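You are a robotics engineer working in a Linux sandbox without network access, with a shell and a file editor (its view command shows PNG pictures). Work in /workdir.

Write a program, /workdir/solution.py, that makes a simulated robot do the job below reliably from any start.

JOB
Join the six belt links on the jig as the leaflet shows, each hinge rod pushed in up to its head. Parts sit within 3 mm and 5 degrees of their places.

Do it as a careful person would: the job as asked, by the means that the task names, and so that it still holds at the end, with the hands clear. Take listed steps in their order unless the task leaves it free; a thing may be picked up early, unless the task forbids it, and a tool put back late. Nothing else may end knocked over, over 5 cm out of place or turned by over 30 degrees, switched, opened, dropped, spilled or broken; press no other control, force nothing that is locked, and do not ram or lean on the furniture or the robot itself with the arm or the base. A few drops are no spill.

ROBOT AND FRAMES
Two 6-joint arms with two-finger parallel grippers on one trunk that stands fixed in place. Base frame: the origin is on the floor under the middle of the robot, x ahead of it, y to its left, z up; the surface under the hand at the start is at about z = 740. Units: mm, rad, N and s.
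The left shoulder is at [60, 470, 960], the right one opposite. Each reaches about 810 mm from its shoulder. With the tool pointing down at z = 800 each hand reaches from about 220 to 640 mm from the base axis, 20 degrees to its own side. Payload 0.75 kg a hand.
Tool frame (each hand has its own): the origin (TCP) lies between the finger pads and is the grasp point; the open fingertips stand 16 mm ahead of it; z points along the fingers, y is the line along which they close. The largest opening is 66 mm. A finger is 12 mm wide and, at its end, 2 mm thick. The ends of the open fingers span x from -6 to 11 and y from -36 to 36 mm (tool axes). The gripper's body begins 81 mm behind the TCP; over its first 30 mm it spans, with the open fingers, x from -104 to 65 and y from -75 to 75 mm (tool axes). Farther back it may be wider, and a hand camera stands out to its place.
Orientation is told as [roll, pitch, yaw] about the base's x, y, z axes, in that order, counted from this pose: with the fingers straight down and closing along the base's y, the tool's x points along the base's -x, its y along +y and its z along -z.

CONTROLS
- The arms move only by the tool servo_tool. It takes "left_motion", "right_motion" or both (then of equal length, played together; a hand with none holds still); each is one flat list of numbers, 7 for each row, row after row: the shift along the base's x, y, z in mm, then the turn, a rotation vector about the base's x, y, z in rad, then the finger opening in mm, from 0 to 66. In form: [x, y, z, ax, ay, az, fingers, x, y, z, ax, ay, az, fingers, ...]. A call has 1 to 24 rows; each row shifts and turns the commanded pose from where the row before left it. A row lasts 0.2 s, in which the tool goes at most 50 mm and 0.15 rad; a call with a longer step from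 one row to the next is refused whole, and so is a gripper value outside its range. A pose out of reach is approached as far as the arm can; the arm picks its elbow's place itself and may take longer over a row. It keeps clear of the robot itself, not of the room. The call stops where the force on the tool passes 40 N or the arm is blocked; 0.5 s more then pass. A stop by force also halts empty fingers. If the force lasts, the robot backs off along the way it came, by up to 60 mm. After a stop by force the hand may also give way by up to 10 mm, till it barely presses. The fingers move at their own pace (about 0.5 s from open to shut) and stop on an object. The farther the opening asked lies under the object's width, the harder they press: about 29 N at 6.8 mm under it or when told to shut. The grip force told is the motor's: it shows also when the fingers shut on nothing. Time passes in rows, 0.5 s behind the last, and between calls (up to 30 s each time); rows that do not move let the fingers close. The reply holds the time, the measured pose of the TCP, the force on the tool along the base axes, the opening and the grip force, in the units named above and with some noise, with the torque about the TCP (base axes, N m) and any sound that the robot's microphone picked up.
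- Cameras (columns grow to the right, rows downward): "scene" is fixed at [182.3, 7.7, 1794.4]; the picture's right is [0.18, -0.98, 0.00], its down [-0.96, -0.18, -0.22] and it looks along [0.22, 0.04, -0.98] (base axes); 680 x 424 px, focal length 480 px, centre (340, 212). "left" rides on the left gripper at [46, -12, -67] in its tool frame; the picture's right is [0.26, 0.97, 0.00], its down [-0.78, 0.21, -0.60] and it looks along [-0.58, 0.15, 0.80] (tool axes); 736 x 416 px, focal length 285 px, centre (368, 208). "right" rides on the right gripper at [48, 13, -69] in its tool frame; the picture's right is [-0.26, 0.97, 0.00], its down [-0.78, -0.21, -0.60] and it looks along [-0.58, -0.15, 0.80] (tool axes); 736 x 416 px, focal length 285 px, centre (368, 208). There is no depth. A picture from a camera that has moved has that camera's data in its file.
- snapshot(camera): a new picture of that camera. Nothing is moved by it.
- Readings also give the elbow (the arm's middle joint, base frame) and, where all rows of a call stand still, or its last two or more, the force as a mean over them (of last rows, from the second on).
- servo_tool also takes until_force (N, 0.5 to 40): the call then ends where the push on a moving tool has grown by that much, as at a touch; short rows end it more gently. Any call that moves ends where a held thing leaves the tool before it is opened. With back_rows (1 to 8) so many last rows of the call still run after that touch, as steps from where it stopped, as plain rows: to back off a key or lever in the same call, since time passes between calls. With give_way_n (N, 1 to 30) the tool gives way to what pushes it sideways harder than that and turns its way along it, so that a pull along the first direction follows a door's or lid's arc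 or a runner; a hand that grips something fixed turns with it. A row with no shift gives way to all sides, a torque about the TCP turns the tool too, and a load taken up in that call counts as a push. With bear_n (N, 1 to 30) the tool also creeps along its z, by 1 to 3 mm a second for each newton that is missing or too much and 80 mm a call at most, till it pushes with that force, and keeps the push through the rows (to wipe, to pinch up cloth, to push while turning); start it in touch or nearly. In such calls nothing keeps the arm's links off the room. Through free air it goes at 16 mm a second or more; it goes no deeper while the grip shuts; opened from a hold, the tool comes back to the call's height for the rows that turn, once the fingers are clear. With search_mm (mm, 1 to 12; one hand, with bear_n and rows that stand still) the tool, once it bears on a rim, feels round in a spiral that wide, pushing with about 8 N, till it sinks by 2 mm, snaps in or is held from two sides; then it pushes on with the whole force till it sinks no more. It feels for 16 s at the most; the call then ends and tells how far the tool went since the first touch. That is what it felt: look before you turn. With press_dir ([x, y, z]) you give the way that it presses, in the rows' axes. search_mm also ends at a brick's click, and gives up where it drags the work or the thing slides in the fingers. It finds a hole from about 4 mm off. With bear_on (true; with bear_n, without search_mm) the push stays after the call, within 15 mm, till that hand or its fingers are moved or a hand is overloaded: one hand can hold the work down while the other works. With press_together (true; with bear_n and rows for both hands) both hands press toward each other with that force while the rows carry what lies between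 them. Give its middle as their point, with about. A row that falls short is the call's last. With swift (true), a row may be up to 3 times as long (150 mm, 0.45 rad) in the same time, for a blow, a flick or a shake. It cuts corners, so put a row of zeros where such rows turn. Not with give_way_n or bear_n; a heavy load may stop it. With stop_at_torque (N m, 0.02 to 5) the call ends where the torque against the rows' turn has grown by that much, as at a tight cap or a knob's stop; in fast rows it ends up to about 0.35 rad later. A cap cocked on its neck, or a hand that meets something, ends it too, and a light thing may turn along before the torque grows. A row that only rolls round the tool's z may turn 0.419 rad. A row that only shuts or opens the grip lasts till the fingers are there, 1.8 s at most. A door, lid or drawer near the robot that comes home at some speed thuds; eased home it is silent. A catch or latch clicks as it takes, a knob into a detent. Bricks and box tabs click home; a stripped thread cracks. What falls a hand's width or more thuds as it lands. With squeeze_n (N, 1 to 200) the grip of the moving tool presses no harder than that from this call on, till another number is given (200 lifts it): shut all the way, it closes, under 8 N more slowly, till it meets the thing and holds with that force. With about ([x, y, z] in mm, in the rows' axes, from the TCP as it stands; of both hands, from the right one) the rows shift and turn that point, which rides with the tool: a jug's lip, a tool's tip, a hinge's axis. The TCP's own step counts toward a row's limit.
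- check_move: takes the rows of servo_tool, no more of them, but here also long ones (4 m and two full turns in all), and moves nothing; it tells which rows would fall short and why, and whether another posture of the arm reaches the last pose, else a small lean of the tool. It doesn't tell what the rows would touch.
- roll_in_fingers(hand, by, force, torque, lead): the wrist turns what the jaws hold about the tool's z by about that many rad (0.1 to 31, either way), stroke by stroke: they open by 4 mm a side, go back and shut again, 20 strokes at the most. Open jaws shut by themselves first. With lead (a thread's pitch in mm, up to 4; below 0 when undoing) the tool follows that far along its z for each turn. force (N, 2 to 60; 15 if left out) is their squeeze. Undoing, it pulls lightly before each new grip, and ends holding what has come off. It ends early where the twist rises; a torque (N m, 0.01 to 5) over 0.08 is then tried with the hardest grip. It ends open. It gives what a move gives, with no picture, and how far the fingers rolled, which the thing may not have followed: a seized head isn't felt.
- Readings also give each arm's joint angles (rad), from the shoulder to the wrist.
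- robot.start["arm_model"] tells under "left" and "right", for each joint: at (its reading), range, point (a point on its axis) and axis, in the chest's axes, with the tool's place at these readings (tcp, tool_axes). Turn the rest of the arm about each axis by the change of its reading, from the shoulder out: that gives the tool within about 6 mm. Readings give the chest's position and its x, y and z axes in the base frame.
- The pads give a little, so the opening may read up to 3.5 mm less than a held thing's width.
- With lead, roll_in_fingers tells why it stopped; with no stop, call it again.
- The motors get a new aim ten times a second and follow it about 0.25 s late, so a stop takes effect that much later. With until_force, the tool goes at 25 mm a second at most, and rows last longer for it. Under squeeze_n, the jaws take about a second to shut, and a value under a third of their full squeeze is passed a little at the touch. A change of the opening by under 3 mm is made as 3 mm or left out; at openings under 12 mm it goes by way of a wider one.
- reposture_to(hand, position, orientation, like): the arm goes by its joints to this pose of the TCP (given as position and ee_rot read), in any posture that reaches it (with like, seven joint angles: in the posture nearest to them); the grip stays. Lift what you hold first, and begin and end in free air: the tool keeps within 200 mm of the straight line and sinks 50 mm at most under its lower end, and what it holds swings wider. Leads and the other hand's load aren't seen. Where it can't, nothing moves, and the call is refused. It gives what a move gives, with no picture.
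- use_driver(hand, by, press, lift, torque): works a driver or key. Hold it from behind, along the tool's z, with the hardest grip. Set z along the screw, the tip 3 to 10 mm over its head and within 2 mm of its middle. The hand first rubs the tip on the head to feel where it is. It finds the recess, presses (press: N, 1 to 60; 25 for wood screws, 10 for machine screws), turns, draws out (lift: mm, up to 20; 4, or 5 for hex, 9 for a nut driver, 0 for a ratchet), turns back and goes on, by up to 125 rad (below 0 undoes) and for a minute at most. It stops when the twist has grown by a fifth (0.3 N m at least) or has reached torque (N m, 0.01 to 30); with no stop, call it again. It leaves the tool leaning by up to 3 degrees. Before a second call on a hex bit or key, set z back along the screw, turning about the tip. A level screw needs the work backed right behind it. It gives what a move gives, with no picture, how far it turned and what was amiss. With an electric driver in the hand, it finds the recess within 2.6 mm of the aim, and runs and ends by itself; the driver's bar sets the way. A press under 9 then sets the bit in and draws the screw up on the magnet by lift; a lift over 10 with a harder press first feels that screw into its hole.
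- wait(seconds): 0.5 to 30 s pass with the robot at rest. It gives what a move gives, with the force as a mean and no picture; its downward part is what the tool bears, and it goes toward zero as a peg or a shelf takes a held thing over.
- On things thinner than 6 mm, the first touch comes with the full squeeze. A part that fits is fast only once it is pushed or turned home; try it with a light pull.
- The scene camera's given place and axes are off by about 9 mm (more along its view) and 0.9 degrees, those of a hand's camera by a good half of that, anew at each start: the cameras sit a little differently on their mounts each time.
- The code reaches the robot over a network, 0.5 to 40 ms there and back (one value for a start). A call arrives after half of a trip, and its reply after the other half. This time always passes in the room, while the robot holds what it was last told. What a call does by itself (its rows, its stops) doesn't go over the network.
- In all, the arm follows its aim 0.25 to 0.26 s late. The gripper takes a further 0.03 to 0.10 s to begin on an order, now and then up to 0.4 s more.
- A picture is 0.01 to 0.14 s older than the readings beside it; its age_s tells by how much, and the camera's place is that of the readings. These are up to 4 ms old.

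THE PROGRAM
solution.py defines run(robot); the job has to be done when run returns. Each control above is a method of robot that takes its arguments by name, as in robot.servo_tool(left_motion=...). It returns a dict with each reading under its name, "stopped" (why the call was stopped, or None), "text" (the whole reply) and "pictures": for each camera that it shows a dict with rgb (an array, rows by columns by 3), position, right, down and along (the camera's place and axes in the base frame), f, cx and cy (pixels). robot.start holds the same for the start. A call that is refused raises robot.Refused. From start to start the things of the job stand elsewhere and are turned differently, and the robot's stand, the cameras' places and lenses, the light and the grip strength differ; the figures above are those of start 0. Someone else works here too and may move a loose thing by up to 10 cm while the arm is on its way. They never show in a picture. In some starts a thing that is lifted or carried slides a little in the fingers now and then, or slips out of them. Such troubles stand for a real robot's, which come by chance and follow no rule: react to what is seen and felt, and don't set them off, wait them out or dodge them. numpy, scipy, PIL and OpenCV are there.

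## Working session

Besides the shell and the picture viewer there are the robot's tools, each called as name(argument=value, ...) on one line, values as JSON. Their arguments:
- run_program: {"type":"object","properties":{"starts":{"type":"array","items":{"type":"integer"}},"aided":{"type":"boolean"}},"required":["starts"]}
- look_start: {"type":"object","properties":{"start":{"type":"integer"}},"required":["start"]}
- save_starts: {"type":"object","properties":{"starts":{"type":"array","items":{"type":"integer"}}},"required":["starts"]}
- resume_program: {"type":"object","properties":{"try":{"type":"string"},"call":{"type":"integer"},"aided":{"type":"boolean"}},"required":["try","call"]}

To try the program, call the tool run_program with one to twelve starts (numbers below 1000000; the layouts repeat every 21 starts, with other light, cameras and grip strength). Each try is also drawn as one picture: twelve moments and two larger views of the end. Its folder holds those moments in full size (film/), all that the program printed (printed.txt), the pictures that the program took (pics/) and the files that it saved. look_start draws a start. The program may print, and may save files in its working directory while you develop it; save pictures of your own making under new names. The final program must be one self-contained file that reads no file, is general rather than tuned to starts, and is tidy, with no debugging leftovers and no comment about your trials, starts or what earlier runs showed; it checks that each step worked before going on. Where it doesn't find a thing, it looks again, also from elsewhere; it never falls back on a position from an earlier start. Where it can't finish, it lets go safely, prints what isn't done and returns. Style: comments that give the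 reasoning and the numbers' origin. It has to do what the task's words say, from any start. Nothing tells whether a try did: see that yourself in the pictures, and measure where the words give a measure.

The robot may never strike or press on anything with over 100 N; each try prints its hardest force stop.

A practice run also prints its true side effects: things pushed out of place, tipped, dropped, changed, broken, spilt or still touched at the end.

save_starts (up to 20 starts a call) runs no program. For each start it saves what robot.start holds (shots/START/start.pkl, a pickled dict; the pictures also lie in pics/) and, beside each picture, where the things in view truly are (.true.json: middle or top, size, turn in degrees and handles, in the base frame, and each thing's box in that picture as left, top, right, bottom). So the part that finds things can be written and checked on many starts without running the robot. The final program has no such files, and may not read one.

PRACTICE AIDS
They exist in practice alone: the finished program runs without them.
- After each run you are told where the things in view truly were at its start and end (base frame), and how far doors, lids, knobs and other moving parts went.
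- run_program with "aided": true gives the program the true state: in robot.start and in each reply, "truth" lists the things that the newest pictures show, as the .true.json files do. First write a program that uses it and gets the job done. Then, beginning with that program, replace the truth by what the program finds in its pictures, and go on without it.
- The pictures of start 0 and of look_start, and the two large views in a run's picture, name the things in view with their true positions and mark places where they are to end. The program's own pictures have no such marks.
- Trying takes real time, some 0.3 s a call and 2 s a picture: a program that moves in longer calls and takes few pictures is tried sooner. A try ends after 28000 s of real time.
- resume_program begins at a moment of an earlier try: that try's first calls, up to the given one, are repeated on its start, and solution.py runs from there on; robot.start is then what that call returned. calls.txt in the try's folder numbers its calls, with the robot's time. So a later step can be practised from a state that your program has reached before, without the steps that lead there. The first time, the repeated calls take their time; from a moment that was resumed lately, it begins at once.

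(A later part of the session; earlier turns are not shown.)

View /workdir/my/a.png

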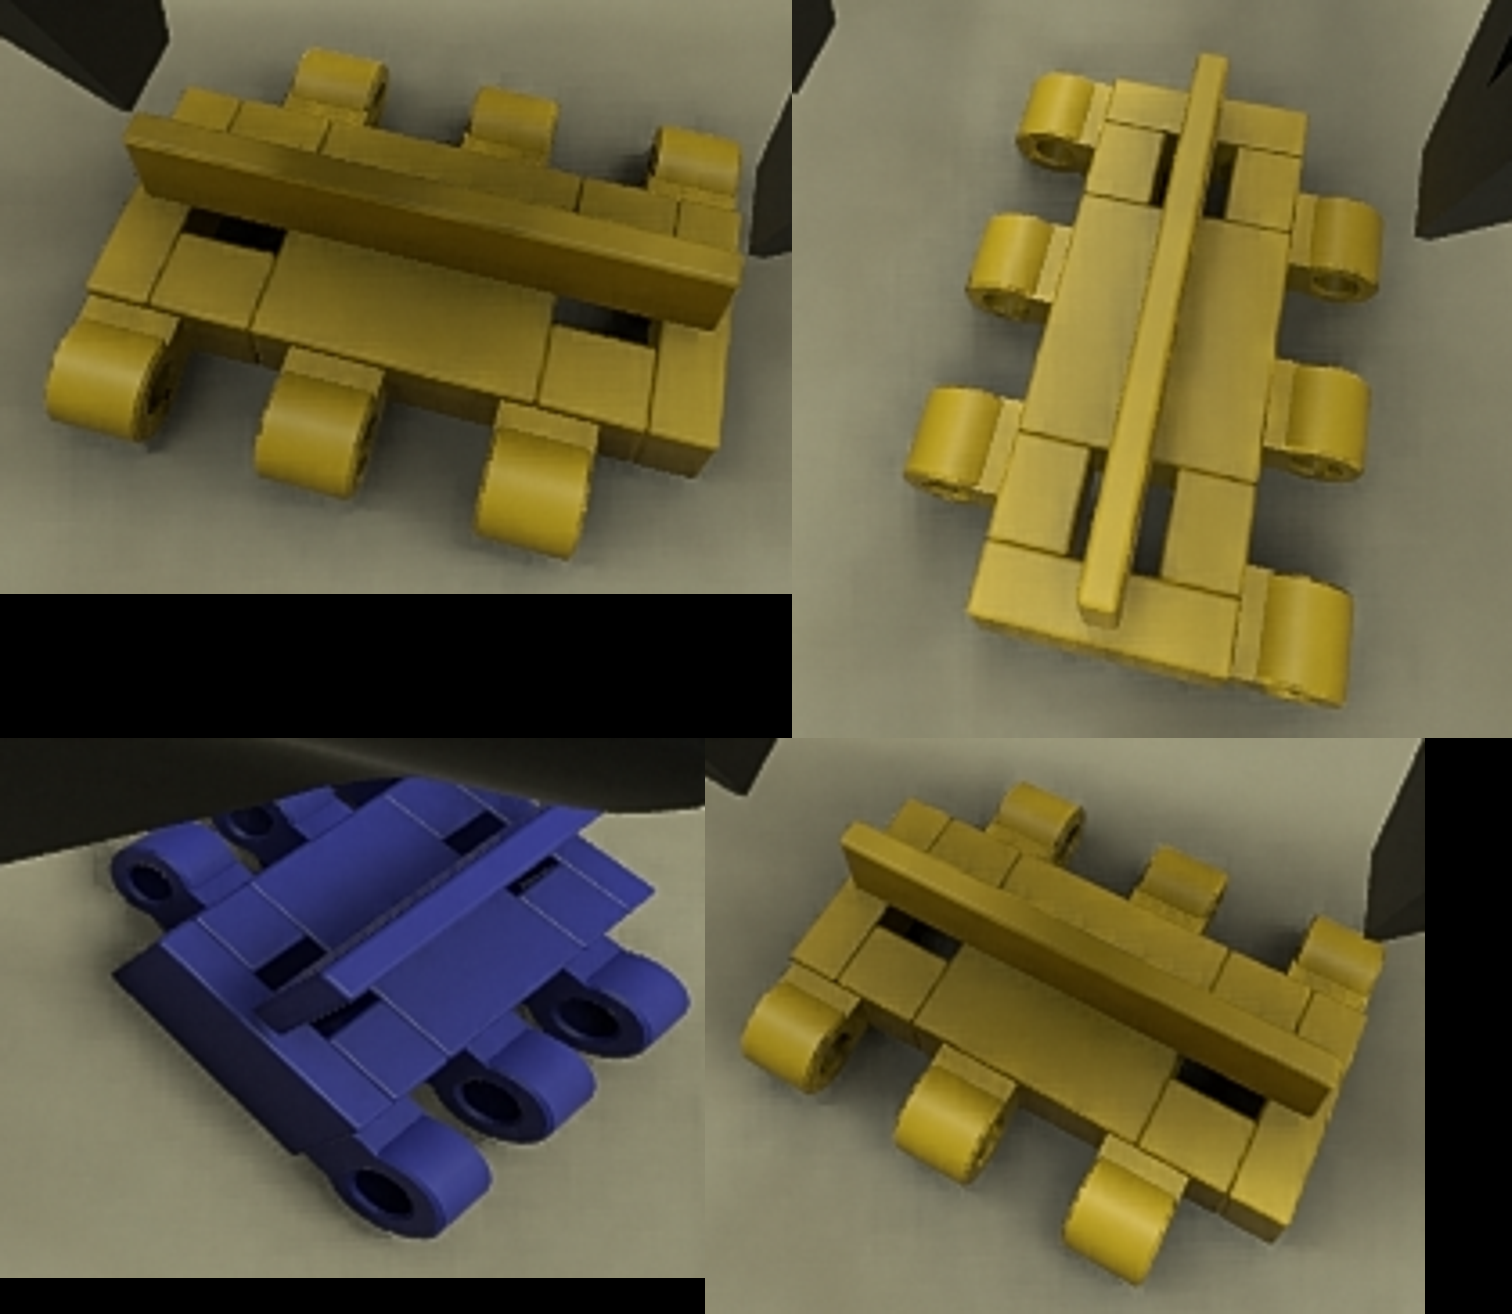

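View /workdir/my/b.png

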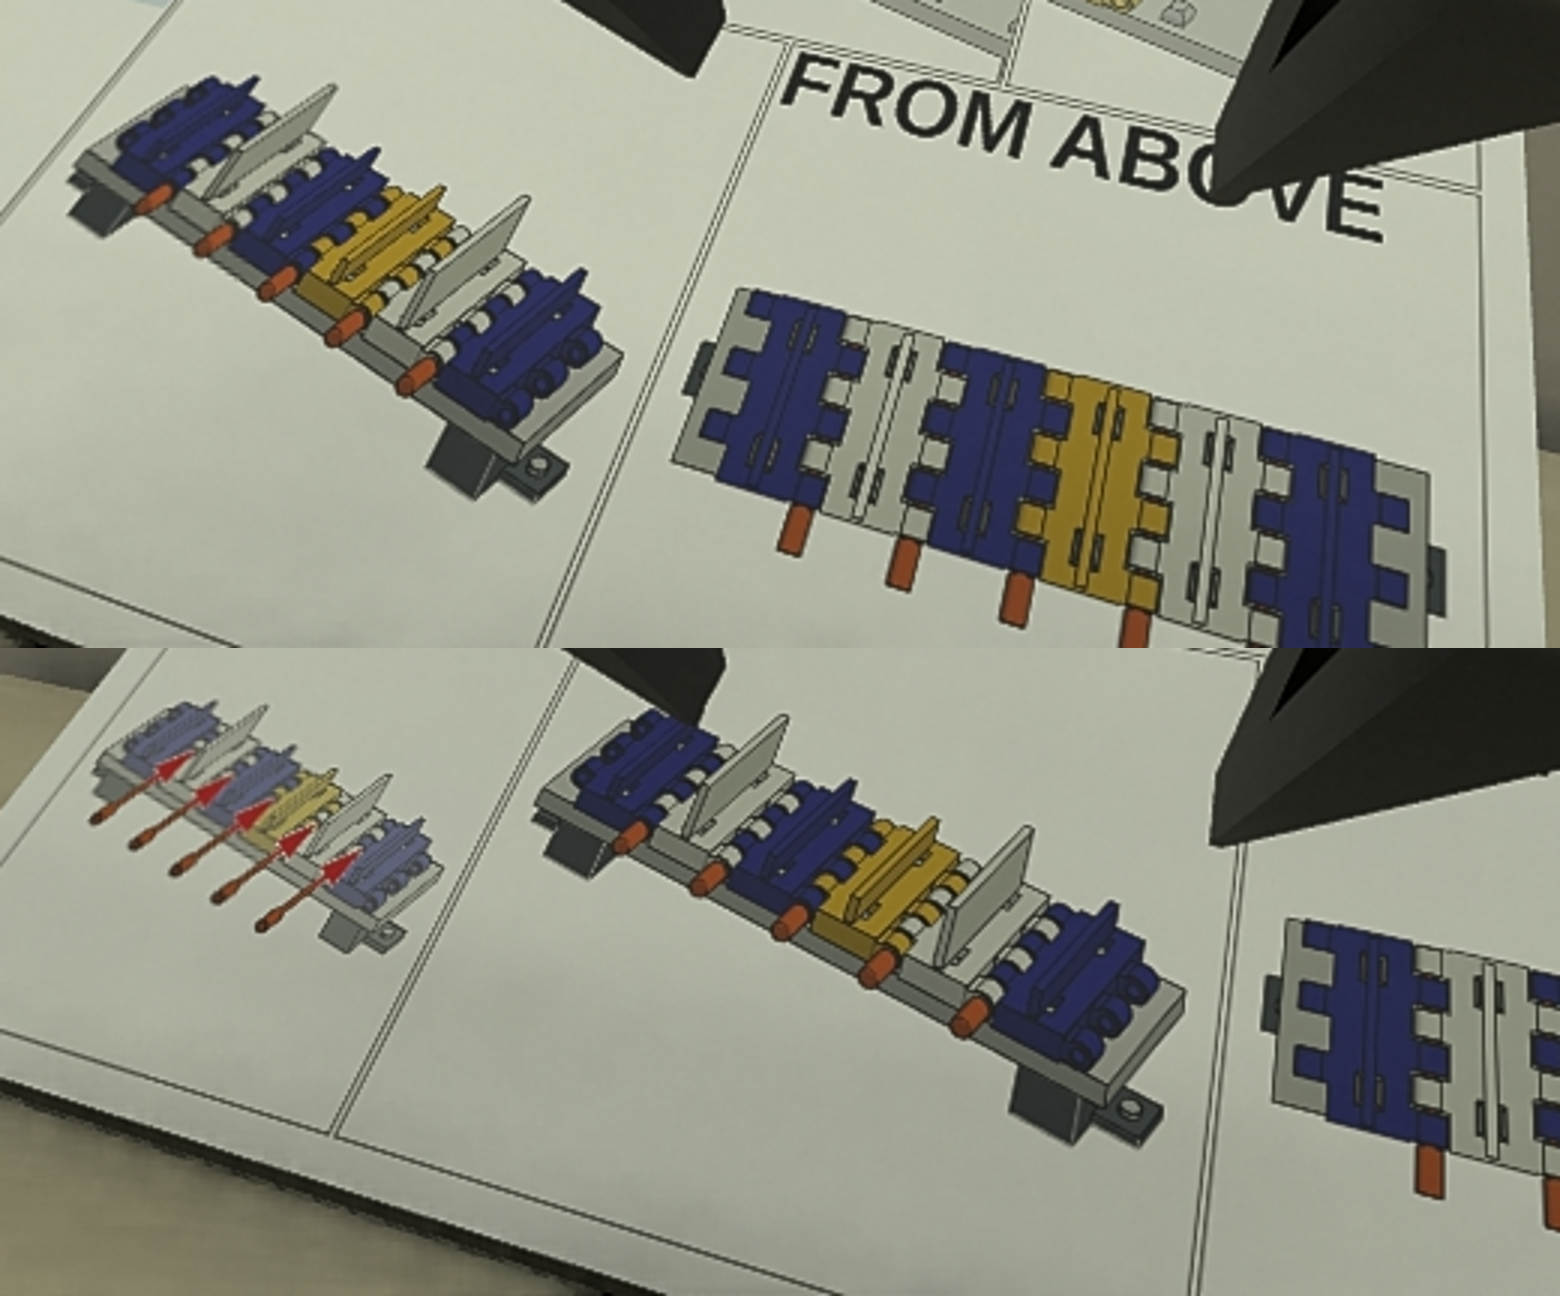

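```bash
cd /workdir; cat > solution.py <<'EOF'
import numpy as np, pickle
from scipy.spatial.transform import Rotation as Rot
R0=np.diag([-1.,1,-1])
def rpy(r): return Rot.from_euler('xyz',r).as_matrix()@R0
def run(robot):
    log=[robot.start]
    cmd={h:[np.array(robot.start[h+'_position']), rpy(robot.start[h+'_ee_rot'])] for h in ('left','right')}
    def go(T,w=66,snap=()):
        n=1; D={}
        for h,(p,e) in T.items():
            p0,Rc=cmd[h]; d=np.array(p)-p0; rv=Rot.from_matrix(rpy(e)@Rc.T).as_rotvec()
            n=max(n,int(max(np.linalg.norm(d)/45,np.linalg.norm(rv)/0.14,1))+1); D[h]=(d,rv)
            cmd[h]=[np.array(p,float),rpy(e)]
        r=robot.servo_tool(**{h+'_motion':[float(x) for x in [*(d/n),*(rv/n),w]*n+[0,0,0,0,0,0,w]*3] for h,(d,rv) in D.items()})
        for h in snap:
            s=robot.snapshot(camera=h); r['pictures'].update(s['pictures']); r['truth']=s.get('truth')
        r['cmd']=dict(cmd)
        if r['stopped'] or 'reach' in r['text']: print(r['text'])
        log.append(r)
        return r
    go({'left':([400,470,1000],[0,0,0]),'right':([400,-470,1000],[0,0,0])},w=66,snap=['left','right'])
    go({'left':([160,740,1000],[0,0,1.2]),'right':([160,-740,1000],[0,0,-1.2])},w=66,snap=['scene'])
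    go({'left':([400,470,1000],[0,0,0]),'right':([400,-470,1000],[0,0,0])},w=20,snap=['left','right'])
    pickle.dump(log,open('log.pkl','wb'))
EOF
```

```text
(no output)
```

run_program(starts=[0,1,2,3,4,5,6,7,8,9], aided=true)

```text
start 0: the program ran to its end; ended at 9 s after 8 calls; force stops 0; side effects: none; picture: runs/005_start0/film.png
truly, at the start (base frame, mm): blue belt link middle [590.0, 338.0, 754.0], turned -174.0 degrees; white flight link middle [424.0, 423.0, 765.0], turned 11.0 degrees; blue belt link middle [384.0, 58.0, 754.0], turned -138.0 degrees; yellow marker link middle [331.0, 224.0, 754.0], turned -14.0 degrees; white flight link middle [559.0, 129.0, 765.0], turned -48.0 degrees; blue belt link middle [486.0, 294.0, 754.0], turned -145.0 degrees; hinge rod middle [415.0, -193.0, 769.0], turned -103.0 degrees; hinge rod middle [406.0, -232.0, 769.0], turned -103.0 degrees; hinge rod middle [396.0, -271.0, 769.0], turned -103.0 degrees; hinge rod middle [387.0, -310.0, 769.0], turned -103.0 degrees; hinge rod middle [378.0, -349.0, 769.0], turned -103.0 degrees; notched rod rest middle [406.0, -273.0, 755.0], turned -103.0 degrees
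truly, at the end (base frame, mm): blue belt link middle [590.0, 338.0, 754.0], turned -174.0 degrees; white flight link middle [424.0, 423.0, 765.0], turned 11.0 degrees; blue belt link middle [384.0, 58.0, 754.0], turned -138.0 degrees; yellow marker link middle [331.0, 224.0, 754.0], turned -14.0 degrees; white flight link middle [559.0, 129.0, 765.0], turned -48.0 degrees; blue belt link middle [486.0, 294.0, 754.0], turned -145.0 degrees; hinge rod middle [415.0, -193.0, 769.0], turned -103.0 degrees; hinge rod middle [406.0, -232.0, 769.0], turned -103.0 degrees; hinge rod middle [396.0, -271.0, 769.0], turned -103.0 degrees; hinge rod middle [387.0, -310.0, 769.0], turned -103.0 degrees; hinge rod middle [378.0, -349.0, 769.0], turned -103.0 degrees; notched rod rest middle [406.0, -273.0, 755.0], turned -103.0 degrees

start 1: the program ran to its end; ended at 9 s after 8 calls; force stops 0; side effects: none; picture: runs/005_start1/film.png
truly, at the start (base frame, mm): blue belt link middle [520.0, 430.0, 754.0], turned 131.0 degrees; white flight link middle [559.0, 37.0, 765.0], turned -114.0 degrees; blue belt link middle [559.0, -65.0, 754.0], turned -94.0 degrees; yellow marker link middle [334.0, 396.0, 754.0], turned 43.0 degrees; white flight link middle [397.0, -15.0, 765.0], turned 159.0 degrees; blue belt link middle [523.0, 211.0, 754.0], turned -78.0 degrees; hinge rod middle [425.0, -278.0, 769.0], turned -122.0 degrees; hinge rod middle [404.0, -312.0, 769.0], turned -122.0 degrees; hinge rod middle [383.0, -346.0, 769.0], turned -122.0 degrees; hinge rod middle [362.0, -380.0, 769.0], turned -122.0 degrees; hinge rod middle [341.0, -414.0, 769.0], turned -122.0 degrees; notched rod rest middle [391.0, -351.0, 755.0], turned -122.0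 degrees
truly, at the end (base frame, mm): blue belt link middle [520.0, 430.0, 754.0], turned 131.0 degrees; white flight link middle [559.0, 37.0, 765.0], turned -114.0 degrees; blue belt link middle [559.0, -65.0, 754.0], turned -94.0 degrees; yellow marker link middle [334.0, 396.0, 754.0], turned 43.0 degrees; white flight link middle [397.0, -15.0, 765.0], turned 159.0 degrees; blue belt link middle [523.0, 211.0, 754.0], turned -78.0 degrees; hinge rod middle [425.0, -278.0, 769.0], turned -122.0 degrees; hinge rod middle [404.0, -312.0, 769.0], turned -122.0 degrees; hinge rod middle [383.0, -346.0, 769.0], turned -122.0 degrees; hinge rod middle [362.0, -380.0, 769.0], turned -122.0 degrees; hinge rod middle [341.0, -414.0, 769.0], turned -122.0 degrees; notched rod rest middle [391.0, -351.0, 755.0], turned -122.0 degrees

start 2: the program ran to its end; ended at 9 s after 8 calls; force stops 0; side effects: none; picture: runs/005_start2/film.png
truly, at the start (base frame, mm): blue belt link middle [359.0, -63.0, 754.0], turned -32.0 degrees; white flight link middle [397.0, 333.0, 765.0], turned 174.0 degrees; blue belt link middle [518.0, 17.0, 754.0], turned -83.0 degrees; yellow marker link middle [359.0, 206.0, 754.0], turned -14.0 degrees; white flight link middle [542.0, 264.0, 765.0], turned 148.0 degrees; blue belt link middle [522.0, 379.0, 754.0], turned 71.0 degrees; hinge rod middle [454.0, -224.0, 769.0], turned -118.0 degrees; hinge rod middle [436.0, -259.0, 769.0], turned -118.0 degrees; hinge rod middle [417.0, -295.0, 769.0], turned -118.0 degrees; hinge rod middle [399.0, -330.0, 769.0], turned -118.0 degrees; hinge rod middle [380.0, -365.0, 769.0], turned -118.0 degrees; notched rod rest middle [426.0, -299.0, 755.0], turned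 -118.0 degrees; leaflet middle [715.0, 70.0, 873.0], turned -93.0 degrees
truly, at the end (base frame, mm): blue belt link middle [359.0, -63.0, 754.0], turned -32.0 degrees; white flight link middle [397.0, 333.0, 765.0], turned 174.0 degrees; blue belt link middle [518.0, 17.0, 754.0], turned -83.0 degrees; yellow marker link middle [359.0, 206.0, 754.0], turned -14.0 degrees; white flight link middle [542.0, 264.0, 765.0], turned 148.0 degrees; blue belt link middle [522.0, 379.0, 754.0], turned 71.0 degrees; hinge rod middle [454.0, -224.0, 769.0], turned -118.0 degrees; hinge rod middle [436.0, -259.0, 769.0], turned -118.0 degrees; hinge rod middle [417.0, -295.0, 769.0], turned -118.0 degrees; hinge rod middle [399.0, -330.0, 769.0], turned -118.0 degrees; hinge rod middle [380.0, -365.0, 769.0], turned -118.0 degrees; notched rod rest middle [426.0, -299.0, 755.0], turned -118.0 degrees

start 3: the program ran to its end; ended at 9 s after 8 calls; force stops 0; side effects: none; picture: runs/005_start3/film.png
truly, at the start (base frame, mm): blue belt link middle [614.0, 142.0, 754.0], turned -156.0 degrees; white flight link middle [374.0, 187.0, 765.0], turned 94.0 degrees; blue belt link middle [351.0, 50.0, 754.0], turned -133.0 degrees; yellow marker link middle [338.0, 289.0, 754.0], turned 93.0 degrees; white flight link middle [524.0, 330.0, 765.0], turned -167.0 degrees; blue belt link middle [632.0, 263.0, 754.0], turned -174.0 degrees; hinge rod middle [402.0, -270.0, 769.0], turned -69.0 degrees; hinge rod middle [416.0, -308.0, 769.0], turned -69.0 degrees; hinge rod middle [430.0, -345.0, 769.0], turned -69.0 degrees; hinge rod middle [444.0, -383.0, 769.0], turned -69.0 degrees; hinge rod middle [458.0, -420.0, 769.0], turned -69.0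 degrees; notched rod rest middle [439.0, -342.0, 755.0], turned -69.0 degrees
truly, at the end (base frame, mm): blue belt link middle [614.0, 142.0, 754.0], turned -156.0 degrees; white flight link middle [374.0, 187.0, 765.0], turned 94.0 degrees; blue belt link middle [351.0, 50.0, 754.0], turned -133.0 degrees; yellow marker link middle [338.0, 289.0, 754.0], turned 93.0 degrees; white flight link middle [524.0, 330.0, 765.0], turned -167.0 degrees; blue belt link middle [632.0, 263.0, 754.0], turned -174.0 degrees; hinge rod middle [402.0, -270.0, 769.0], turned -69.0 degrees; hinge rod middle [416.0, -308.0, 769.0], turned -69.0 degrees; hinge rod middle [430.0, -345.0, 769.0], turned -69.0 degrees; hinge rod middle [444.0, -383.0, 769.0], turned -69.0 degrees; hinge rod middle [458.0, -420.0, 769.0], turned -69.0 degrees; notched rod rest middle [439.0, -342.0, 755.0], turned -69.0 degrees

start 4: the program ran to its end; ended at 9 s after 8 calls; force stops 0; side effects: none; picture: runs/005_start4/film.png
truly, at the start (base frame, mm): blue belt link middle [288.0, 126.0, 754.0], turned 173.0 degrees; white flight link middle [397.0, 556.0, 765.0], turned -107.0 degrees; blue belt link middle [449.0, 346.0, 754.0], turned -43.0 degrees; yellow marker link middle [280.0, 392.0, 754.0], turned -34.0 degrees; white flight link middle [534.0, 150.0, 765.0], turned 161.0 degrees; blue belt link middle [590.0, 341.0, 754.0], turned -107.0 degrees; hinge rod middle [318.0, -109.0, 769.0], turned -56.0 degrees; hinge rod middle [341.0, -142.0, 769.0], turned -56.0 degrees; hinge rod middle [364.0, -175.0, 769.0], turned -56.0 degrees; hinge rod middle [386.0, -208.0, 769.0], turned -56.0 degrees; hinge rod middle [409.0, -241.0, 769.0], turned -56.0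 degrees; notched rod rest middle [372.0, -170.0, 755.0], turned -56.0 degrees; leaflet middle [701.0, 36.0, 873.0], turned -89.0 degrees
truly, at the end (base frame, mm): blue belt link middle [288.0, 126.0, 754.0], turned 173.0 degrees; white flight link middle [397.0, 556.0, 765.0], turned -107.0 degrees; blue belt link middle [449.0, 346.0, 754.0], turned -43.0 degrees; yellow marker link middle [280.0, 392.0, 754.0], turned -34.0 degrees; white flight link middle [534.0, 150.0, 765.0], turned 161.0 degrees; blue belt link middle [590.0, 341.0, 754.0], turned -107.0 degrees; hinge rod middle [318.0, -109.0, 769.0], turned -56.0 degrees; hinge rod middle [341.0, -142.0, 769.0], turned -56.0 degrees; hinge rod middle [364.0, -175.0, 769.0], turned -56.0 degrees; hinge rod middle [386.0, -208.0, 769.0], turned -56.0 degrees; hinge rod middle [409.0, -241.0, 769.0], turned -56.0 degrees; notched rod rest middle [372.0, -170.0, 755.0], turned -56.0 degrees

start 5: the program ran to its end; ended at 9 s after 8 calls; force stops 0; side effects: none; picture: runs/005_start5/film.png
truly, at the start (base frame, mm): blue belt link middle [479.0, -19.0, 754.0], turned 102.0 degrees; white flight link middle [384.0, 222.0, 765.0], turned 152.0 degrees; blue belt link middle [391.0, 361.0, 754.0], turned 116.0 degrees; yellow marker link middle [509.0, 540.0, 754.0], turned 60.0 degrees; white flight link middle [559.0, 340.0, 765.0], turned 113.0 degrees; blue belt link middle [746.0, 387.0, 754.0], turned -14.0 degrees; hinge rod middle [470.0, -218.0, 769.0], turned -76.0 degrees; hinge rod middle [479.0, -257.0, 769.0], turned -76.0 degrees; hinge rod middle [489.0, -296.0, 769.0], turned -76.0 degrees; hinge rod middle [498.0, -335.0, 769.0], turned -76.0 degrees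; hinge rod middle [507.0, -374.0, 769.0], turned -76.0 degrees; notched rod rest middle [498.0, -294.0, 755.0], turned -76.0 degrees
truly, at the end (base frame, mm): blue belt link middle [479.0, -19.0, 754.0], turned 102.0 degrees; white flight link middle [384.0, 222.0, 765.0], turned 152.0 degrees; blue belt link middle [391.0, 361.0, 754.0], turned 116.0 degrees; yellow marker link middle [509.0, 540.0, 754.0], turned 60.0 degrees; white flight link middle [559.0, 340.0, 765.0], turned 113.0 degrees; blue belt link middle [746.0, 387.0, 754.0], turned -14.0 degrees; hinge rod middle [470.0, -218.0, 769.0], turned -76.0 degrees; hinge rod middle [479.0, -257.0, 769.0], turned -76.0 degrees; hinge rod middle [489.0, -296.0, 769.0], turned -76.0 degrees; hinge rod middle [498.0, -335.0, 769.0], turned -76.0 degrees; hinge rod middle [507.0, -374.0, 769.0], turned -76.0 degrees; notched rod rest middle [498.0, -294.0, 755.0], turned -76.0 degrees

start 6: the program ran to its end; ended at 9 s after 8 calls; force stops 0; side effects: none; picture: runs/005_start6/film.png
truly, at the start (base frame, mm): blue belt link middle [360.0, 200.0, 754.0], turned 78.0 degrees; white flight link middle [546.0, 243.0, 765.0], turned -9.0 degrees; blue belt link middle [665.0, 329.0, 754.0], turned 25.0 degrees; yellow marker link middle [527.0, 541.0, 754.0], turned -16.0 degrees; white flight link middle [369.0, 426.0, 765.0], turned 37.0 degrees; blue belt link middle [654.0, 444.0, 754.0], turned -3.0 degrees; hinge rod middle [339.0, -44.0, 769.0], turned -81.0 degrees; hinge rod middle [345.0, -84.0, 769.0], turned -81.0 degrees; hinge rod middle [351.0, -123.0, 769.0], turned -81.0 degrees; hinge rod middle [357.0, -163.0, 769.0], turned -81.0 degrees; hinge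 rod middle [363.0, -202.0, 769.0], turned -81.0 degrees; notched rod rest middle [360.0, -122.0, 755.0], turned -81.0 degrees; leaflet middle [758.0, 17.0, 873.0], turned -76.0 degrees
truly, at the end (base frame, mm): blue belt link middle [360.0, 200.0, 754.0], turned 78.0 degrees; white flight link middle [546.0, 243.0, 765.0], turned -9.0 degrees; blue belt link middle [665.0, 329.0, 754.0], turned 25.0 degrees; yellow marker link middle [527.0, 541.0, 754.0], turned -16.0 degrees; white flight link middle [369.0, 426.0, 765.0], turned 37.0 degrees; blue belt link middle [654.0, 444.0, 754.0], turned -3.0 degrees; hinge rod middle [339.0, -44.0, 769.0], turned -81.0 degrees; hinge rod middle [345.0, -84.0, 769.0], turned -81.0 degrees; hinge rod middle [351.0, -123.0, 769.0], turned -81.0 degrees; hinge rod middle [357.0, -163.0, 769.0], turned -81.0 degrees; hinge rod middle [363.0, -202.0, 769.0], turned -81.0 degrees; notched rod rest middle [360.0, -122.0, 755.0], turned -81.0 degrees

start 7: the program ran to its end; ended at 9 s after 8 calls; force stops 0; side effects: none; picture: runs/005_start7/film.png
truly, at the start (base frame, mm): blue belt link middle [627.0, 282.0, 754.0], turned 41.0 degrees; white flight link middle [659.0, 72.0, 765.0], turned 147.0 degrees; blue belt link middle [406.0, 12.0, 754.0], turned 125.0 degrees; yellow marker link middle [455.0, 141.0, 754.0], turned -51.0 degrees; white flight link middle [641.0, -188.0, 765.0], turned -32.0 degrees; blue belt link middle [514.0, 317.0, 754.0], turned 7.0 degrees; hinge rod middle [344.0, -288.0, 769.0], turned -54.0 degrees; hinge rod middle [367.0, -320.0, 769.0], turned -54.0 degrees; hinge rod middle [391.0, -352.0, 769.0], turned -54.0 degrees; hinge rod middle [414.0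, -385.0, 769.0], turned -54.0 degrees; hinge rod middle [438.0, -417.0, 769.0], turned -54.0 degrees; notched rod rest middle [398.0, -347.0, 755.0], turned -54.0 degrees
truly, at the end (base frame, mm): blue belt link middle [627.0, 282.0, 754.0], turned 41.0 degrees; white flight link middle [659.0, 72.0, 765.0], turned 147.0 degrees; blue belt link middle [406.0, 12.0, 754.0], turned 125.0 degrees; yellow marker link middle [455.0, 141.0, 754.0], turned -51.0 degrees; white flight link middle [641.0, -188.0, 765.0], turned -32.0 degrees; blue belt link middle [514.0, 317.0, 754.0], turned 7.0 degrees; hinge rod middle [344.0, -288.0, 769.0], turned -54.0 degrees; hinge rod middle [367.0, -320.0, 769.0], turned -54.0 degrees; hinge rod middle [391.0, -352.0, 769.0], turned -54.0 degrees; hinge rod middle [414.0, -385.0, 769.0], turned -54.0 degrees; hinge rod middle [438.0, -417.0, 769.0], turned -54.0 degrees; notched rod rest middle [398.0, -347.0, 755.0], turned -54.0 degrees

start 8: the program ran to its end; ended at 9 s after 8 calls; force stops 0; side effects: none; picture: runs/005_start8/film.png
truly, at the start (base frame, mm): blue belt link middle [377.0, -47.0, 754.0], turned 78.0 degrees; white flight link middle [483.0, 267.0, 765.0], turned -169.0 degrees; blue belt link middle [321.0, 470.0, 754.0], turned -150.0 degrees; yellow marker link middle [339.0, 172.0, 754.0], turned 23.0 degrees; white flight link middle [355.0, 306.0, 765.0], turned 115.0 degrees; blue belt link middle [589.0, 313.0, 754.0], turned 161.0 degrees; hinge rod middle [392.0, -251.0, 769.0], turned -72.0 degrees; hinge rod middle [404.0, -289.0, 769.0], turned -72.0 degrees; hinge rod middle [417.0, -327.0, 769.0], turned -72.0 degrees; hinge rod middle [429.0, -365.0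, 769.0], turned -72.0 degrees; hinge rod middle [441.0, -403.0, 769.0], turned -72.0 degrees; notched rod rest middle [426.0, -324.0, 755.0], turned -72.0 degrees; leaflet middle [661.0, -24.0, 873.0], turned -103.0 degrees
truly, at the end (base frame, mm): blue belt link middle [377.0, -47.0, 754.0], turned 78.0 degrees; white flight link middle [483.0, 267.0, 765.0], turned -169.0 degrees; blue belt link middle [321.0, 470.0, 754.0], turned -150.0 degrees; yellow marker link middle [339.0, 172.0, 754.0], turned 23.0 degrees; white flight link middle [355.0, 306.0, 765.0], turned 115.0 degrees; blue belt link middle [589.0, 313.0, 754.0], turned 161.0 degrees; hinge rod middle [392.0, -251.0, 769.0], turned -72.0 degrees; hinge rod middle [404.0, -289.0, 769.0], turned -72.0 degrees; hinge rod middle [417.0, -327.0, 769.0], turned -72.0 degrees; hinge rod middle [429.0, -365.0, 769.0], turned -72.0 degrees; hinge rod middle [441.0, -403.0, 769.0], turned -72.0 degrees; notched rod rest middle [426.0, -324.0, 755.0], turned -72.0 degrees

start 9: the program ran to its end; ended at 9 s after 8 calls; force stops 0; side effects: none; picture: runs/005_start9/film.png
truly, at the start (base frame, mm): blue belt link middle [388.0, 367.0, 754.0], turned -25.0 degrees; white flight link middle [410.0, 560.0, 765.0], turned -98.0 degrees; blue belt link middle [569.0, 362.0, 754.0], turned -38.0 degrees; yellow marker link middle [294.0, 563.0, 754.0], turned 78.0 degrees; white flight link middle [330.0, 161.0, 765.0], turned -28.0 degrees; blue belt link middle [617.0, 610.0, 754.0], turned 37.0 degrees; hinge rod middle [343.0, 25.0, 769.0], turned -62.0 degrees; hinge rod middle [362.0, -10.0, 769.0], turned -62.0 degrees; hinge rod middle [381.0, -45.0, 769.0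], turned -62.0 degrees; hinge rod middle [400.0, -80.0, 769.0], turned -62.0 degrees; hinge rod middle [419.0, -115.0, 769.0], turned -62.0 degrees; notched rod rest middle [389.0, -40.0, 755.0], turned -62.0 degrees
truly, at the end (base frame, mm): blue belt link middle [388.0, 367.0, 754.0], turned -25.0 degrees; white flight link middle [410.0, 560.0, 765.0], turned -98.0 degrees; blue belt link middle [569.0, 362.0, 754.0], turned -38.0 degrees; yellow marker link middle [294.0, 563.0, 754.0], turned 78.0 degrees; white flight link middle [330.0, 161.0, 765.0], turned -28.0 degrees; blue belt link middle [617.0, 610.0, 754.0], turned 37.0 degrees; hinge rod middle [343.0, 25.0, 769.0], turned -62.0 degrees; hinge rod middle [362.0, -10.0, 769.0], turned -62.0 degrees; hinge rod middle [381.0, -45.0, 769.0], turned -62.0 degrees; hinge rod middle [400.0, -80.0, 769.0], turned -62.0 degrees; hinge rod middle [419.0, -115.0, 769.0], turned -62.0 degrees
truly, parts that move: spares box lid flap turns from 90 (shut) to 0 (open) degrees: 0 at the start, 0 to 0 on the way, 0 at the end
```

run_program(starts=[10,11,12,13,14,15,16,17,18,19], aided=true)

```text
start 10: the program ran to its end; ended at 9 s after 8 calls; force stops 0; side effects: none; picture: runs/006_start10/film.png
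truly, at the start (base frame, mm): blue belt link middle [438.0, 260.0, 754.0], turned 76.0 degrees; white flight link middle [515.0, 421.0, 765.0], turned 127.0 degrees; blue belt link middle [510.0, 69.0, 754.0], turned 10.0 degrees; yellow marker link middle [379.0, 500.0, 754.0], turned 166.0 degrees; white flight link middle [372.0, 59.0, 765.0], turned 18.0 degrees; blue belt link middle [636.0, 535.0, 754.0], turned -134.0 degrees; hinge rod middle [366.0, -89.0, 769.0], turned -78.0 degrees; hinge rod middle [375.0, -128.0, 769.0], turned -78.0 degrees; hinge rod middle [383.0, -168.0, 769.0], turned -78.0 degrees; hinge rod middle [391.0, -207.0, 769.0], turned -78.0 degrees; hinge rod middle [399.0, -246.0, 769.0], turned -78.0 degrees; notched rod rest middle [392.0, -166.0, 755.0], turned -78.0 degrees
truly, at the end (base frame, mm): blue belt link middle [438.0, 260.0, 754.0], turned 76.0 degrees; white flight link middle [515.0, 421.0, 765.0], turned 127.0 degrees; blue belt link middle [510.0, 69.0, 754.0], turned 10.0 degrees; yellow marker link middle [379.0, 500.0, 754.0], turned 166.0 degrees; white flight link middle [372.0, 59.0, 765.0], turned 18.0 degrees; blue belt link middle [636.0, 535.0, 754.0], turned -134.0 degrees; hinge rod middle [366.0, -89.0, 769.0], turned -78.0 degrees; hinge rod middle [375.0, -128.0, 769.0], turned -78.0 degrees; hinge rod middle [383.0, -168.0, 769.0], turned -78.0 degrees; hinge rod middle [391.0, -207.0, 769.0], turned -78.0 degrees; hinge rod middle [399.0, -246.0, 769.0], turned -78.0 degrees; notched rod rest middle [392.0, -166.0, 755.0], turned -78.0 degrees

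start 11: the program ran to its end; ended at 9 s after 8 calls; force stops 0; side effects: none; picture: runs/006_start11/film.png
truly, at the start (base frame, mm): blue belt link middle [300.0, 372.0, 754.0], turned -149.0 degrees; white flight link middle [595.0, 487.0, 765.0], turned 173.0 degrees; blue belt link middle [520.0, 370.0, 754.0], turned 106.0 degrees; yellow marker link middle [299.0, 581.0, 754.0], turned -168.0 degrees; white flight link middle [309.0, 2.0, 765.0], turned -85.0 degrees; blue belt link middle [517.0, 95.0, 754.0], turned -81.0 degrees; hinge rod middle [342.0, -85.0, 769.0], turned -86.0 degrees; hinge rod middle [346.0, -125.0, 769.0], turned -86.0 degrees; hinge rod middle [349.0, -165.0, 769.0], turned -86.0 degrees; hinge rod middle [352.0, -205.0, 769.0], turned -86.0 degrees; hinge rod middle [355.0, -245.0, 769.0], turned -86.0 degrees; notched rod rest middle [358.0, -164.0, 755.0], turned -86.0 degrees; leaflet middle [709.0, -45.0, 873.0], turned -96.0 degrees
truly, at the end (base frame, mm): blue belt link middle [300.0, 372.0, 754.0], turned -149.0 degrees; white flight link middle [595.0, 487.0, 765.0], turned 173.0 degrees; blue belt link middle [520.0, 370.0, 754.0], turned 106.0 degrees; yellow marker link middle [299.0, 581.0, 754.0], turned -168.0 degrees; white flight link middle [309.0, 2.0, 765.0], turned -85.0 degrees; blue belt link middle [517.0, 95.0, 754.0], turned -81.0 degrees; hinge rod middle [342.0, -85.0, 769.0], turned -86.0 degrees; hinge rod middle [346.0, -125.0, 769.0], turned -86.0 degrees; hinge rod middle [349.0, -165.0, 769.0], turned -86.0 degrees; hinge rod middle [352.0, -205.0, 769.0], turned -86.0 degrees; hinge rod middle [355.0, -245.0, 769.0], turned -86.0 degrees; notched rod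 rest middle [358.0, -164.0, 755.0], turned -86.0 degrees

start 12: the program ran to its end; ended at 9 s after 8 calls; force stops 0; side effects: none; picture: runs/006_start12/film.png
truly, at the start (base frame, mm): blue belt link middle [310.0, 351.0, 754.0], turned 32.0 degrees; white flight link middle [346.0, 173.0, 765.0], turned 20.0 degrees; blue belt link middle [576.0, 166.0, 754.0], turned -155.0 degrees; yellow marker link middle [478.0, 549.0, 754.0], turned -60.0 degrees; white flight link middle [407.0, -51.0, 765.0], turned 162.0 degrees; blue belt link middle [626.0, 356.0, 754.0], turned 127.0 degrees; hinge rod middle [487.0, -212.0, 769.0], turned -117.0 degrees; hinge rod middle [469.0, -248.0, 769.0], turned -117.0 degrees; hinge rod middle [451.0, -283.0, 769.0], turned -117.0 degrees; hinge rod middle [433.0, -319.0, 769.0], turned -117.0 degrees; hinge rod middle [414.0, -355.0, 769.0], turned -117.0 degrees; notched rod rest middle [459.0, -288.0, 755.0], turned -117.0 degrees
truly, at the end (base frame, mm): blue belt link middle [310.0, 351.0, 754.0], turned 32.0 degrees; white flight link middle [346.0, 173.0, 765.0], turned 20.0 degrees; blue belt link middle [576.0, 166.0, 754.0], turned -155.0 degrees; yellow marker link middle [478.0, 549.0, 754.0], turned -60.0 degrees; white flight link middle [407.0, -51.0, 765.0], turned 162.0 degrees; blue belt link middle [626.0, 356.0, 754.0], turned 127.0 degrees; hinge rod middle [487.0, -212.0, 769.0], turned -117.0 degrees; hinge rod middle [469.0, -248.0, 769.0], turned -117.0 degrees; hinge rod middle [451.0, -283.0, 769.0], turned -117.0 degrees; hinge rod middle [433.0, -319.0, 769.0], turned -117.0 degrees; hinge rod middle [414.0, -355.0, 769.0], turned -117.0 degrees;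 notched rod rest middle [459.0, -288.0, 755.0], turned -117.0 degrees

start 13: the program ran to its end; ended at 9 s after 8 calls; force stops 0; side effects: none; picture: runs/006_start13/film.png
truly, at the start (base frame, mm): blue belt link middle [263.0, 167.0, 754.0], turned -173.0 degrees; white flight link middle [541.0, 228.0, 765.0], turned 157.0 degrees; blue belt link middle [322.0, 338.0, 754.0], turned 21.0 degrees; yellow marker link middle [414.0, 213.0, 754.0], turned 57.0 degrees; white flight link middle [400.0, 48.0, 765.0], turned 146.0 degrees; blue belt link middle [560.0, 391.0, 754.0], turned -91.0 degrees; hinge rod middle [377.0, -179.0, 769.0], turned -98.0 degrees; hinge rod middle [372.0, -219.0, 769.0], turned -98.0 degrees; hinge rod middle [366.0, -259.0, 769.0], turned -98.0 degrees; hinge rod middle [361.0, -298.0, 769.0], turned -98.0 degrees; hinge rod middle [355.0, -338.0, 769.0], turned -98.0 degrees; notched rod rest middle [376.0, -260.0, 755.0], turned -98.0 degrees
truly, at the end (base frame, mm): blue belt link middle [263.0, 167.0, 754.0], turned -173.0 degrees; white flight link middle [541.0, 228.0, 765.0], turned 157.0 degrees; blue belt link middle [322.0, 338.0, 754.0], turned 21.0 degrees; yellow marker link middle [414.0, 213.0, 754.0], turned 57.0 degrees; white flight link middle [400.0, 48.0, 765.0], turned 146.0 degrees; blue belt link middle [560.0, 391.0, 754.0], turned -91.0 degrees; hinge rod middle [377.0, -179.0, 769.0], turned -98.0 degrees; hinge rod middle [372.0, -219.0, 769.0], turned -98.0 degrees; hinge rod middle [366.0, -259.0, 769.0], turned -98.0 degrees; hinge rod middle [361.0, -298.0, 769.0], turned -98.0 degrees; hinge rod middle [355.0, -338.0, 769.0], turned -98.0 degrees;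 notched rod rest middle [376.0, -260.0, 755.0], turned -98.0 degrees

start 14: the program ran to its end; ended at 9 s after 8 calls; force stops 0; side effects: none; picture: runs/006_start14/film.png
truly, at the start (base frame, mm): blue belt link middle [299.0, 583.0, 754.0], turned 125.0 degrees; white flight link middle [311.0, 368.0, 765.0], turned 93.0 degrees; blue belt link middle [419.0, 507.0, 754.0], turned 69.0 degrees; yellow marker link middle [531.0, 305.0, 754.0], turned 160.0 degrees; white flight link middle [373.0, 132.0, 765.0], turned 2.0 degrees; blue belt link middle [677.0, 542.0, 754.0], turned -142.0 degrees; hinge rod middle [492.0, -147.0, 769.0], turned -101.0 degrees; hinge rod middle [484.0, -187.0, 769.0], turned -101.0 degrees; hinge rod middle [476.0, -226.0, 769.0], turned -101.0 degrees; hinge rod middle [469.0, -265.0, 769.0], turned -101.0 degrees; hinge rod middle [461.0, -305.0, 769.0], turned -101.0 degrees; notched rod rest middle [486.0, -228.0, 755.0], turned -101.0 degrees; leaflet middle [740.0, 117.0, 873.0], turned -92.0 degrees
truly, at the end (base frame, mm): blue belt link middle [299.0, 583.0, 754.0], turned 125.0 degrees; white flight link middle [311.0, 368.0, 765.0], turned 93.0 degrees; blue belt link middle [419.0, 507.0, 754.0], turned 69.0 degrees; yellow marker link middle [531.0, 305.0, 754.0], turned 160.0 degrees; white flight link middle [373.0, 132.0, 765.0], turned 2.0 degrees; blue belt link middle [677.0, 542.0, 754.0], turned -142.0 degrees; hinge rod middle [492.0, -147.0, 769.0], turned -101.0 degrees; hinge rod middle [484.0, -187.0, 769.0], turned -101.0 degrees; hinge rod middle [476.0, -226.0, 769.0], turned -101.0 degrees; hinge rod middle [469.0, -265.0, 769.0], turned -101.0 degrees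; hinge rod middle [461.0, -305.0, 769.0], turned -101.0 degrees; notched rod rest middle [486.0, -228.0, 755.0], turned -101.0 degrees

start 15: the program ran to its end; ended at 9 s after 8 calls; force stops 0; side effects: none; picture: runs/006_start15/film.png
truly, at the start (base frame, mm): blue belt link middle [380.0, 240.0, 754.0], turned 114.0 degrees; white flight link middle [393.0, 102.0, 765.0], turned -27.0 degrees; blue belt link middle [581.0, 346.0, 754.0], turned 113.0 degrees; yellow marker link middle [353.0, 445.0, 754.0], turned 0.0 degrees; white flight link middle [332.0, 342.0, 765.0], turned -97.0 degrees; blue belt link middle [545.0, 520.0, 754.0], turned -137.0 degrees; hinge rod middle [468.0, -175.0, 769.0], turned -84.0 degrees; hinge rod middle [472.0, -215.0, 769.0], turned -84.0 degrees; hinge rod middle [477.0, -254.0, 769.0], turned -84.0 degrees; hinge rod middle [481.0, -294.0, 769.0], turned -84.0 degrees; hinge rod middle [486.0, -334.0, 769.0], turned -84.0 degrees; notched rod rest middle [486.0, -253.0, 755.0], turned -84.0 degrees
truly, at the end (base frame, mm): blue belt link middle [380.0, 240.0, 754.0], turned 114.0 degrees; white flight link middle [393.0, 102.0, 765.0], turned -27.0 degrees; blue belt link middle [581.0, 346.0, 754.0], turned 113.0 degrees; yellow marker link middle [353.0, 445.0, 754.0], turned 0.0 degrees; white flight link middle [332.0, 342.0, 765.0], turned -97.0 degrees; blue belt link middle [545.0, 520.0, 754.0], turned -137.0 degrees; hinge rod middle [468.0, -175.0, 769.0], turned -84.0 degrees; hinge rod middle [472.0, -215.0, 769.0], turned -84.0 degrees; hinge rod middle [477.0, -254.0, 769.0], turned -84.0 degrees; hinge rod middle [481.0, -294.0, 769.0], turned -84.0 degrees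; hinge rod middle [486.0, -334.0, 769.0], turned -84.0 degrees; notched rod rest middle [486.0, -253.0, 755.0], turned -84.0 degrees

start 16: the program ran to its end; ended at 9 s after 8 calls; force stops 0; side effects: none; picture: runs/006_start16/film.png
truly, at the start (base frame, mm): blue belt link middle [449.0, 34.0, 754.0], turned 2.0 degrees; white flight link middle [613.0, 51.0, 765.0], turned 140.0 degrees; blue belt link middle [628.0, 176.0, 754.0], turned -30.0 degrees; yellow marker link middle [336.0, 397.0, 754.0], turned -166.0 degrees; white flight link middle [389.0, -76.0, 765.0], turned 166.0 degrees; blue belt link middle [646.0, 287.0, 754.0], turned -94.0 degrees; hinge rod middle [330.0, -175.0, 769.0], turned -95.0 degrees; hinge rod middle [326.0, -214.0, 769.0], turned -95.0 degrees; hinge rod middle [323.0, -254.0, 769.0], turned -95.0 degrees; hinge rod middle [319.0, -294.0, 769.0], turned -95.0 degrees; hinge rod middle [315.0, -334.0, 769.0], turned -95.0 degrees; notched rod rest middle [332.0, -255.0, 755.0], turned -95.0 degrees
truly, at the end (base frame, mm): blue belt link middle [449.0, 34.0, 754.0], turned 2.0 degrees; white flight link middle [613.0, 51.0, 765.0], turned 140.0 degrees; blue belt link middle [628.0, 176.0, 754.0], turned -30.0 degrees; yellow marker link middle [336.0, 397.0, 754.0], turned -166.0 degrees; white flight link middle [389.0, -76.0, 765.0], turned 166.0 degrees; blue belt link middle [646.0, 287.0, 754.0], turned -94.0 degrees; hinge rod middle [330.0, -175.0, 769.0], turned -95.0 degrees; hinge rod middle [326.0, -214.0, 769.0], turned -95.0 degrees; hinge rod middle [323.0, -254.0, 769.0], turned -95.0 degrees; hinge rod middle [319.0, -294.0, 769.0], turned -95.0 degrees; hinge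 rod middle [315.0, -334.0, 769.0], turned -95.0 degrees; notched rod rest middle [332.0, -255.0, 755.0], turned -95.0 degrees

start 17: the program ran to its end; ended at 9 s after 8 calls; force stops 0; side effects: none; picture: runs/006_start17/film.png
truly, at the start (base frame, mm): blue belt link middle [363.0, 266.0, 754.0], turned 37.0 degrees; white flight link middle [478.0, 466.0, 765.0], turned -43.0 degrees; blue belt link middle [580.0, 323.0, 754.0], turned 94.0 degrees; yellow marker link middle [443.0, 601.0, 754.0], turned 90.0 degrees; white flight link middle [570.0, 211.0, 765.0], turned -175.0 degrees; blue belt link middle [601.0, 514.0, 754.0], turned -77.0 degrees; hinge rod middle [470.0, -156.0, 769.0], turned -86.0 degrees; hinge rod middle [473.0, -196.0, 769.0], turned -86.0 degrees; hinge rod middle [475.0, -236.0, 769.0], turned -86.0 degrees; hinge rod middle [478.0, -276.0, 769.0], turned -86.0 degrees; hinge rod middle [481.0, -316.0, 769.0], turned -86.0 degrees; notched rod rest middle [485.0, -235.0, 755.0], turned -86.0 degrees; leaflet middle [777.0, 7.0, 873.0], turned -90.0 degrees
truly, at the end (base frame, mm): blue belt link middle [363.0, 266.0, 754.0], turned 37.0 degrees; white flight link middle [478.0, 466.0, 765.0], turned -43.0 degrees; blue belt link middle [580.0, 323.0, 754.0], turned 94.0 degrees; yellow marker link middle [443.0, 601.0, 754.0], turned 90.0 degrees; white flight link middle [570.0, 211.0, 765.0], turned -175.0 degrees; blue belt link middle [601.0, 514.0, 754.0], turned -77.0 degrees; hinge rod middle [470.0, -156.0, 769.0], turned -86.0 degrees; hinge rod middle [473.0, -196.0, 769.0], turned -86.0 degrees; hinge rod middle [475.0, -236.0, 769.0], turned -86.0 degrees; hinge rod middle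 [478.0, -276.0, 769.0], turned -86.0 degrees; hinge rod middle [481.0, -316.0, 769.0], turned -86.0 degrees; notched rod rest middle [485.0, -235.0, 755.0], turned -86.0 degrees

start 18: the program ran to its end; ended at 9 s after 8 calls; force stops 0; side effects: none; picture: runs/006_start18/film.png
truly, at the start (base frame, mm): blue belt link middle [448.0, -28.0, 754.0], turned 43.0 degrees; white flight link middle [571.0, 304.0, 765.0], turned 173.0 degrees; blue belt link middle [349.0, 147.0, 754.0], turned 23.0 degrees; yellow marker link middle [378.0, 453.0, 754.0], turned 166.0 degrees; white flight link middle [633.0, 162.0, 765.0], turned 80.0 degrees; blue belt link middle [732.0, 363.0, 754.0], turned 92.0 degrees; hinge rod middle [584.0, -187.0, 769.0], turned -94.0 degrees; hinge rod middle [582.0, -227.0, 769.0], turned -94.0 degrees; hinge rod middle [579.0, -267.0, 769.0], turned -94.0 degrees; hinge rod middle [577.0, -307.0, 769.0], turned -94.0 degrees; hinge rod middle [574.0, -347.0, 769.0], turned -94.0 degrees; notched rod rest middle [589.0, -268.0, 755.0], turned -94.0 degrees
truly, at the end (base frame, mm): blue belt link middle [448.0, -28.0, 754.0], turned 43.0 degrees; white flight link middle [571.0, 304.0, 765.0], turned 173.0 degrees; blue belt link middle [349.0, 147.0, 754.0], turned 23.0 degrees; yellow marker link middle [378.0, 453.0, 754.0], turned 166.0 degrees; white flight link middle [633.0, 162.0, 765.0], turned 80.0 degrees; blue belt link middle [732.0, 363.0, 754.0], turned 92.0 degrees; hinge rod middle [584.0, -187.0, 769.0], turned -94.0 degrees; hinge rod middle [582.0, -227.0, 769.0], turned -94.0 degrees; hinge rod middle [579.0, -267.0, 769.0], turned -94.0 degrees; hinge rod middle [577.0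, -307.0, 769.0], turned -94.0 degrees; hinge rod middle [574.0, -347.0, 769.0], turned -94.0 degrees; notched rod rest middle [589.0, -268.0, 755.0], turned -94.0 degrees

start 19: the program ran to its end; ended at 9 s after 8 calls; force stops 0; side effects: none; picture: runs/006_start19/film.png
truly, at the start (base frame, mm): blue belt link middle [370.0, 213.0, 754.0], turned -175.0 degrees; white flight link middle [433.0, 356.0, 765.0], turned 112.0 degrees; blue belt link middle [333.0, 25.0, 754.0], turned -8.0 degrees; yellow marker link middle [330.0, 523.0, 754.0], turned -119.0 degrees; white flight link middle [617.0, 268.0, 765.0], turned 176.0 degrees; blue belt link middle [646.0, 367.0, 754.0], turned 99.0 degrees; hinge rod middle [402.0, -306.0, 769.0], turned -53.0 degrees; hinge rod middle [427.0, -338.0, 769.0], turned -53.0 degrees; hinge rod middle [451.0, -370.0, 769.0], turned -53.0 degrees; hinge rod middle [475.0, -401.0, 769.0], turned -53.0 degrees; hinge rod middle [499.0, -433.0, 769.0], turned -53.0 degrees; notched rod rest middle [458.0, -364.0, 755.0], turned -53.0 degrees
truly, at the end (base frame, mm): blue belt link middle [370.0, 213.0, 754.0], turned -175.0 degrees; white flight link middle [433.0, 356.0, 765.0], turned 112.0 degrees; blue belt link middle [333.0, 25.0, 754.0], turned -8.0 degrees; yellow marker link middle [330.0, 523.0, 754.0], turned -119.0 degrees; white flight link middle [617.0, 268.0, 765.0], turned 176.0 degrees; blue belt link middle [646.0, 367.0, 754.0], turned 99.0 degrees; hinge rod middle [402.0, -306.0, 769.0], turned -53.0 degrees; hinge rod middle [427.0, -338.0, 769.0], turned -53.0 degrees; hinge rod middle [451.0, -370.0, 769.0], turned -53.0 degrees; hinge rod middle [475.0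, -401.0, 769.0], turned -53.0 degrees; hinge rod middle [499.0, -433.0, 769.0], turned -53.0 degrees; notched rod rest middle [458.0, -364.0, 755.0], turned -53.0 degrees
```

```bash
cd /workdir; cat > ortho.py <<'EOF'
import pickle, numpy as np, cv2, glob
from PIL import Image, ImageDraw
def ortho(pic,z,x0,x1,y0,y1,s):
    xs=np.arange(x1,x0,-s); ys=np.arange(y1,y0,-s)
    Y,X=np.meshgrid(ys,xs)
    P=np.stack([X,Y,np.full_like(X,z)],-1)-pic['position']
    d=P@pic['along']
    u=pic['cx']+pic['f']*(P@pic['right'])/d; v=pic['cy']+pic['f']*(P@pic['down'])/d
    return cv2.remap(pic['rgb'],u.astype('f4')-.5,v.astype('f4')-.5,cv2.INTER_CUBIC)
W=Image.new('RGB',(4*400,5*250))
for i in range(20):
    f=glob.glob(f'runs/00[56]_start{i}/log.pkl')[0]
    L=pickle.load(open(f,'rb'))
    im=Image.fromarray(ortho(L[2]['pictures']['scene'],775.,180,930,-520,680,3.))
    d=ImageDraw.Draw(im); d.text((2,2),str(i),fill='red')
    for y in (470,-470):
        cx=(680-y)/3; cy=(930-60)/3
        for r in (600,700): d.ellipse([cx-r/3,cy-r/3,cx+r/3,cy+r/3],outline='red')
    W.paste(im,((i%4)*400,(i//4)*250))
W.save('my/a.png')
EOF
python3 ortho.py
```

```text
(no output)
```

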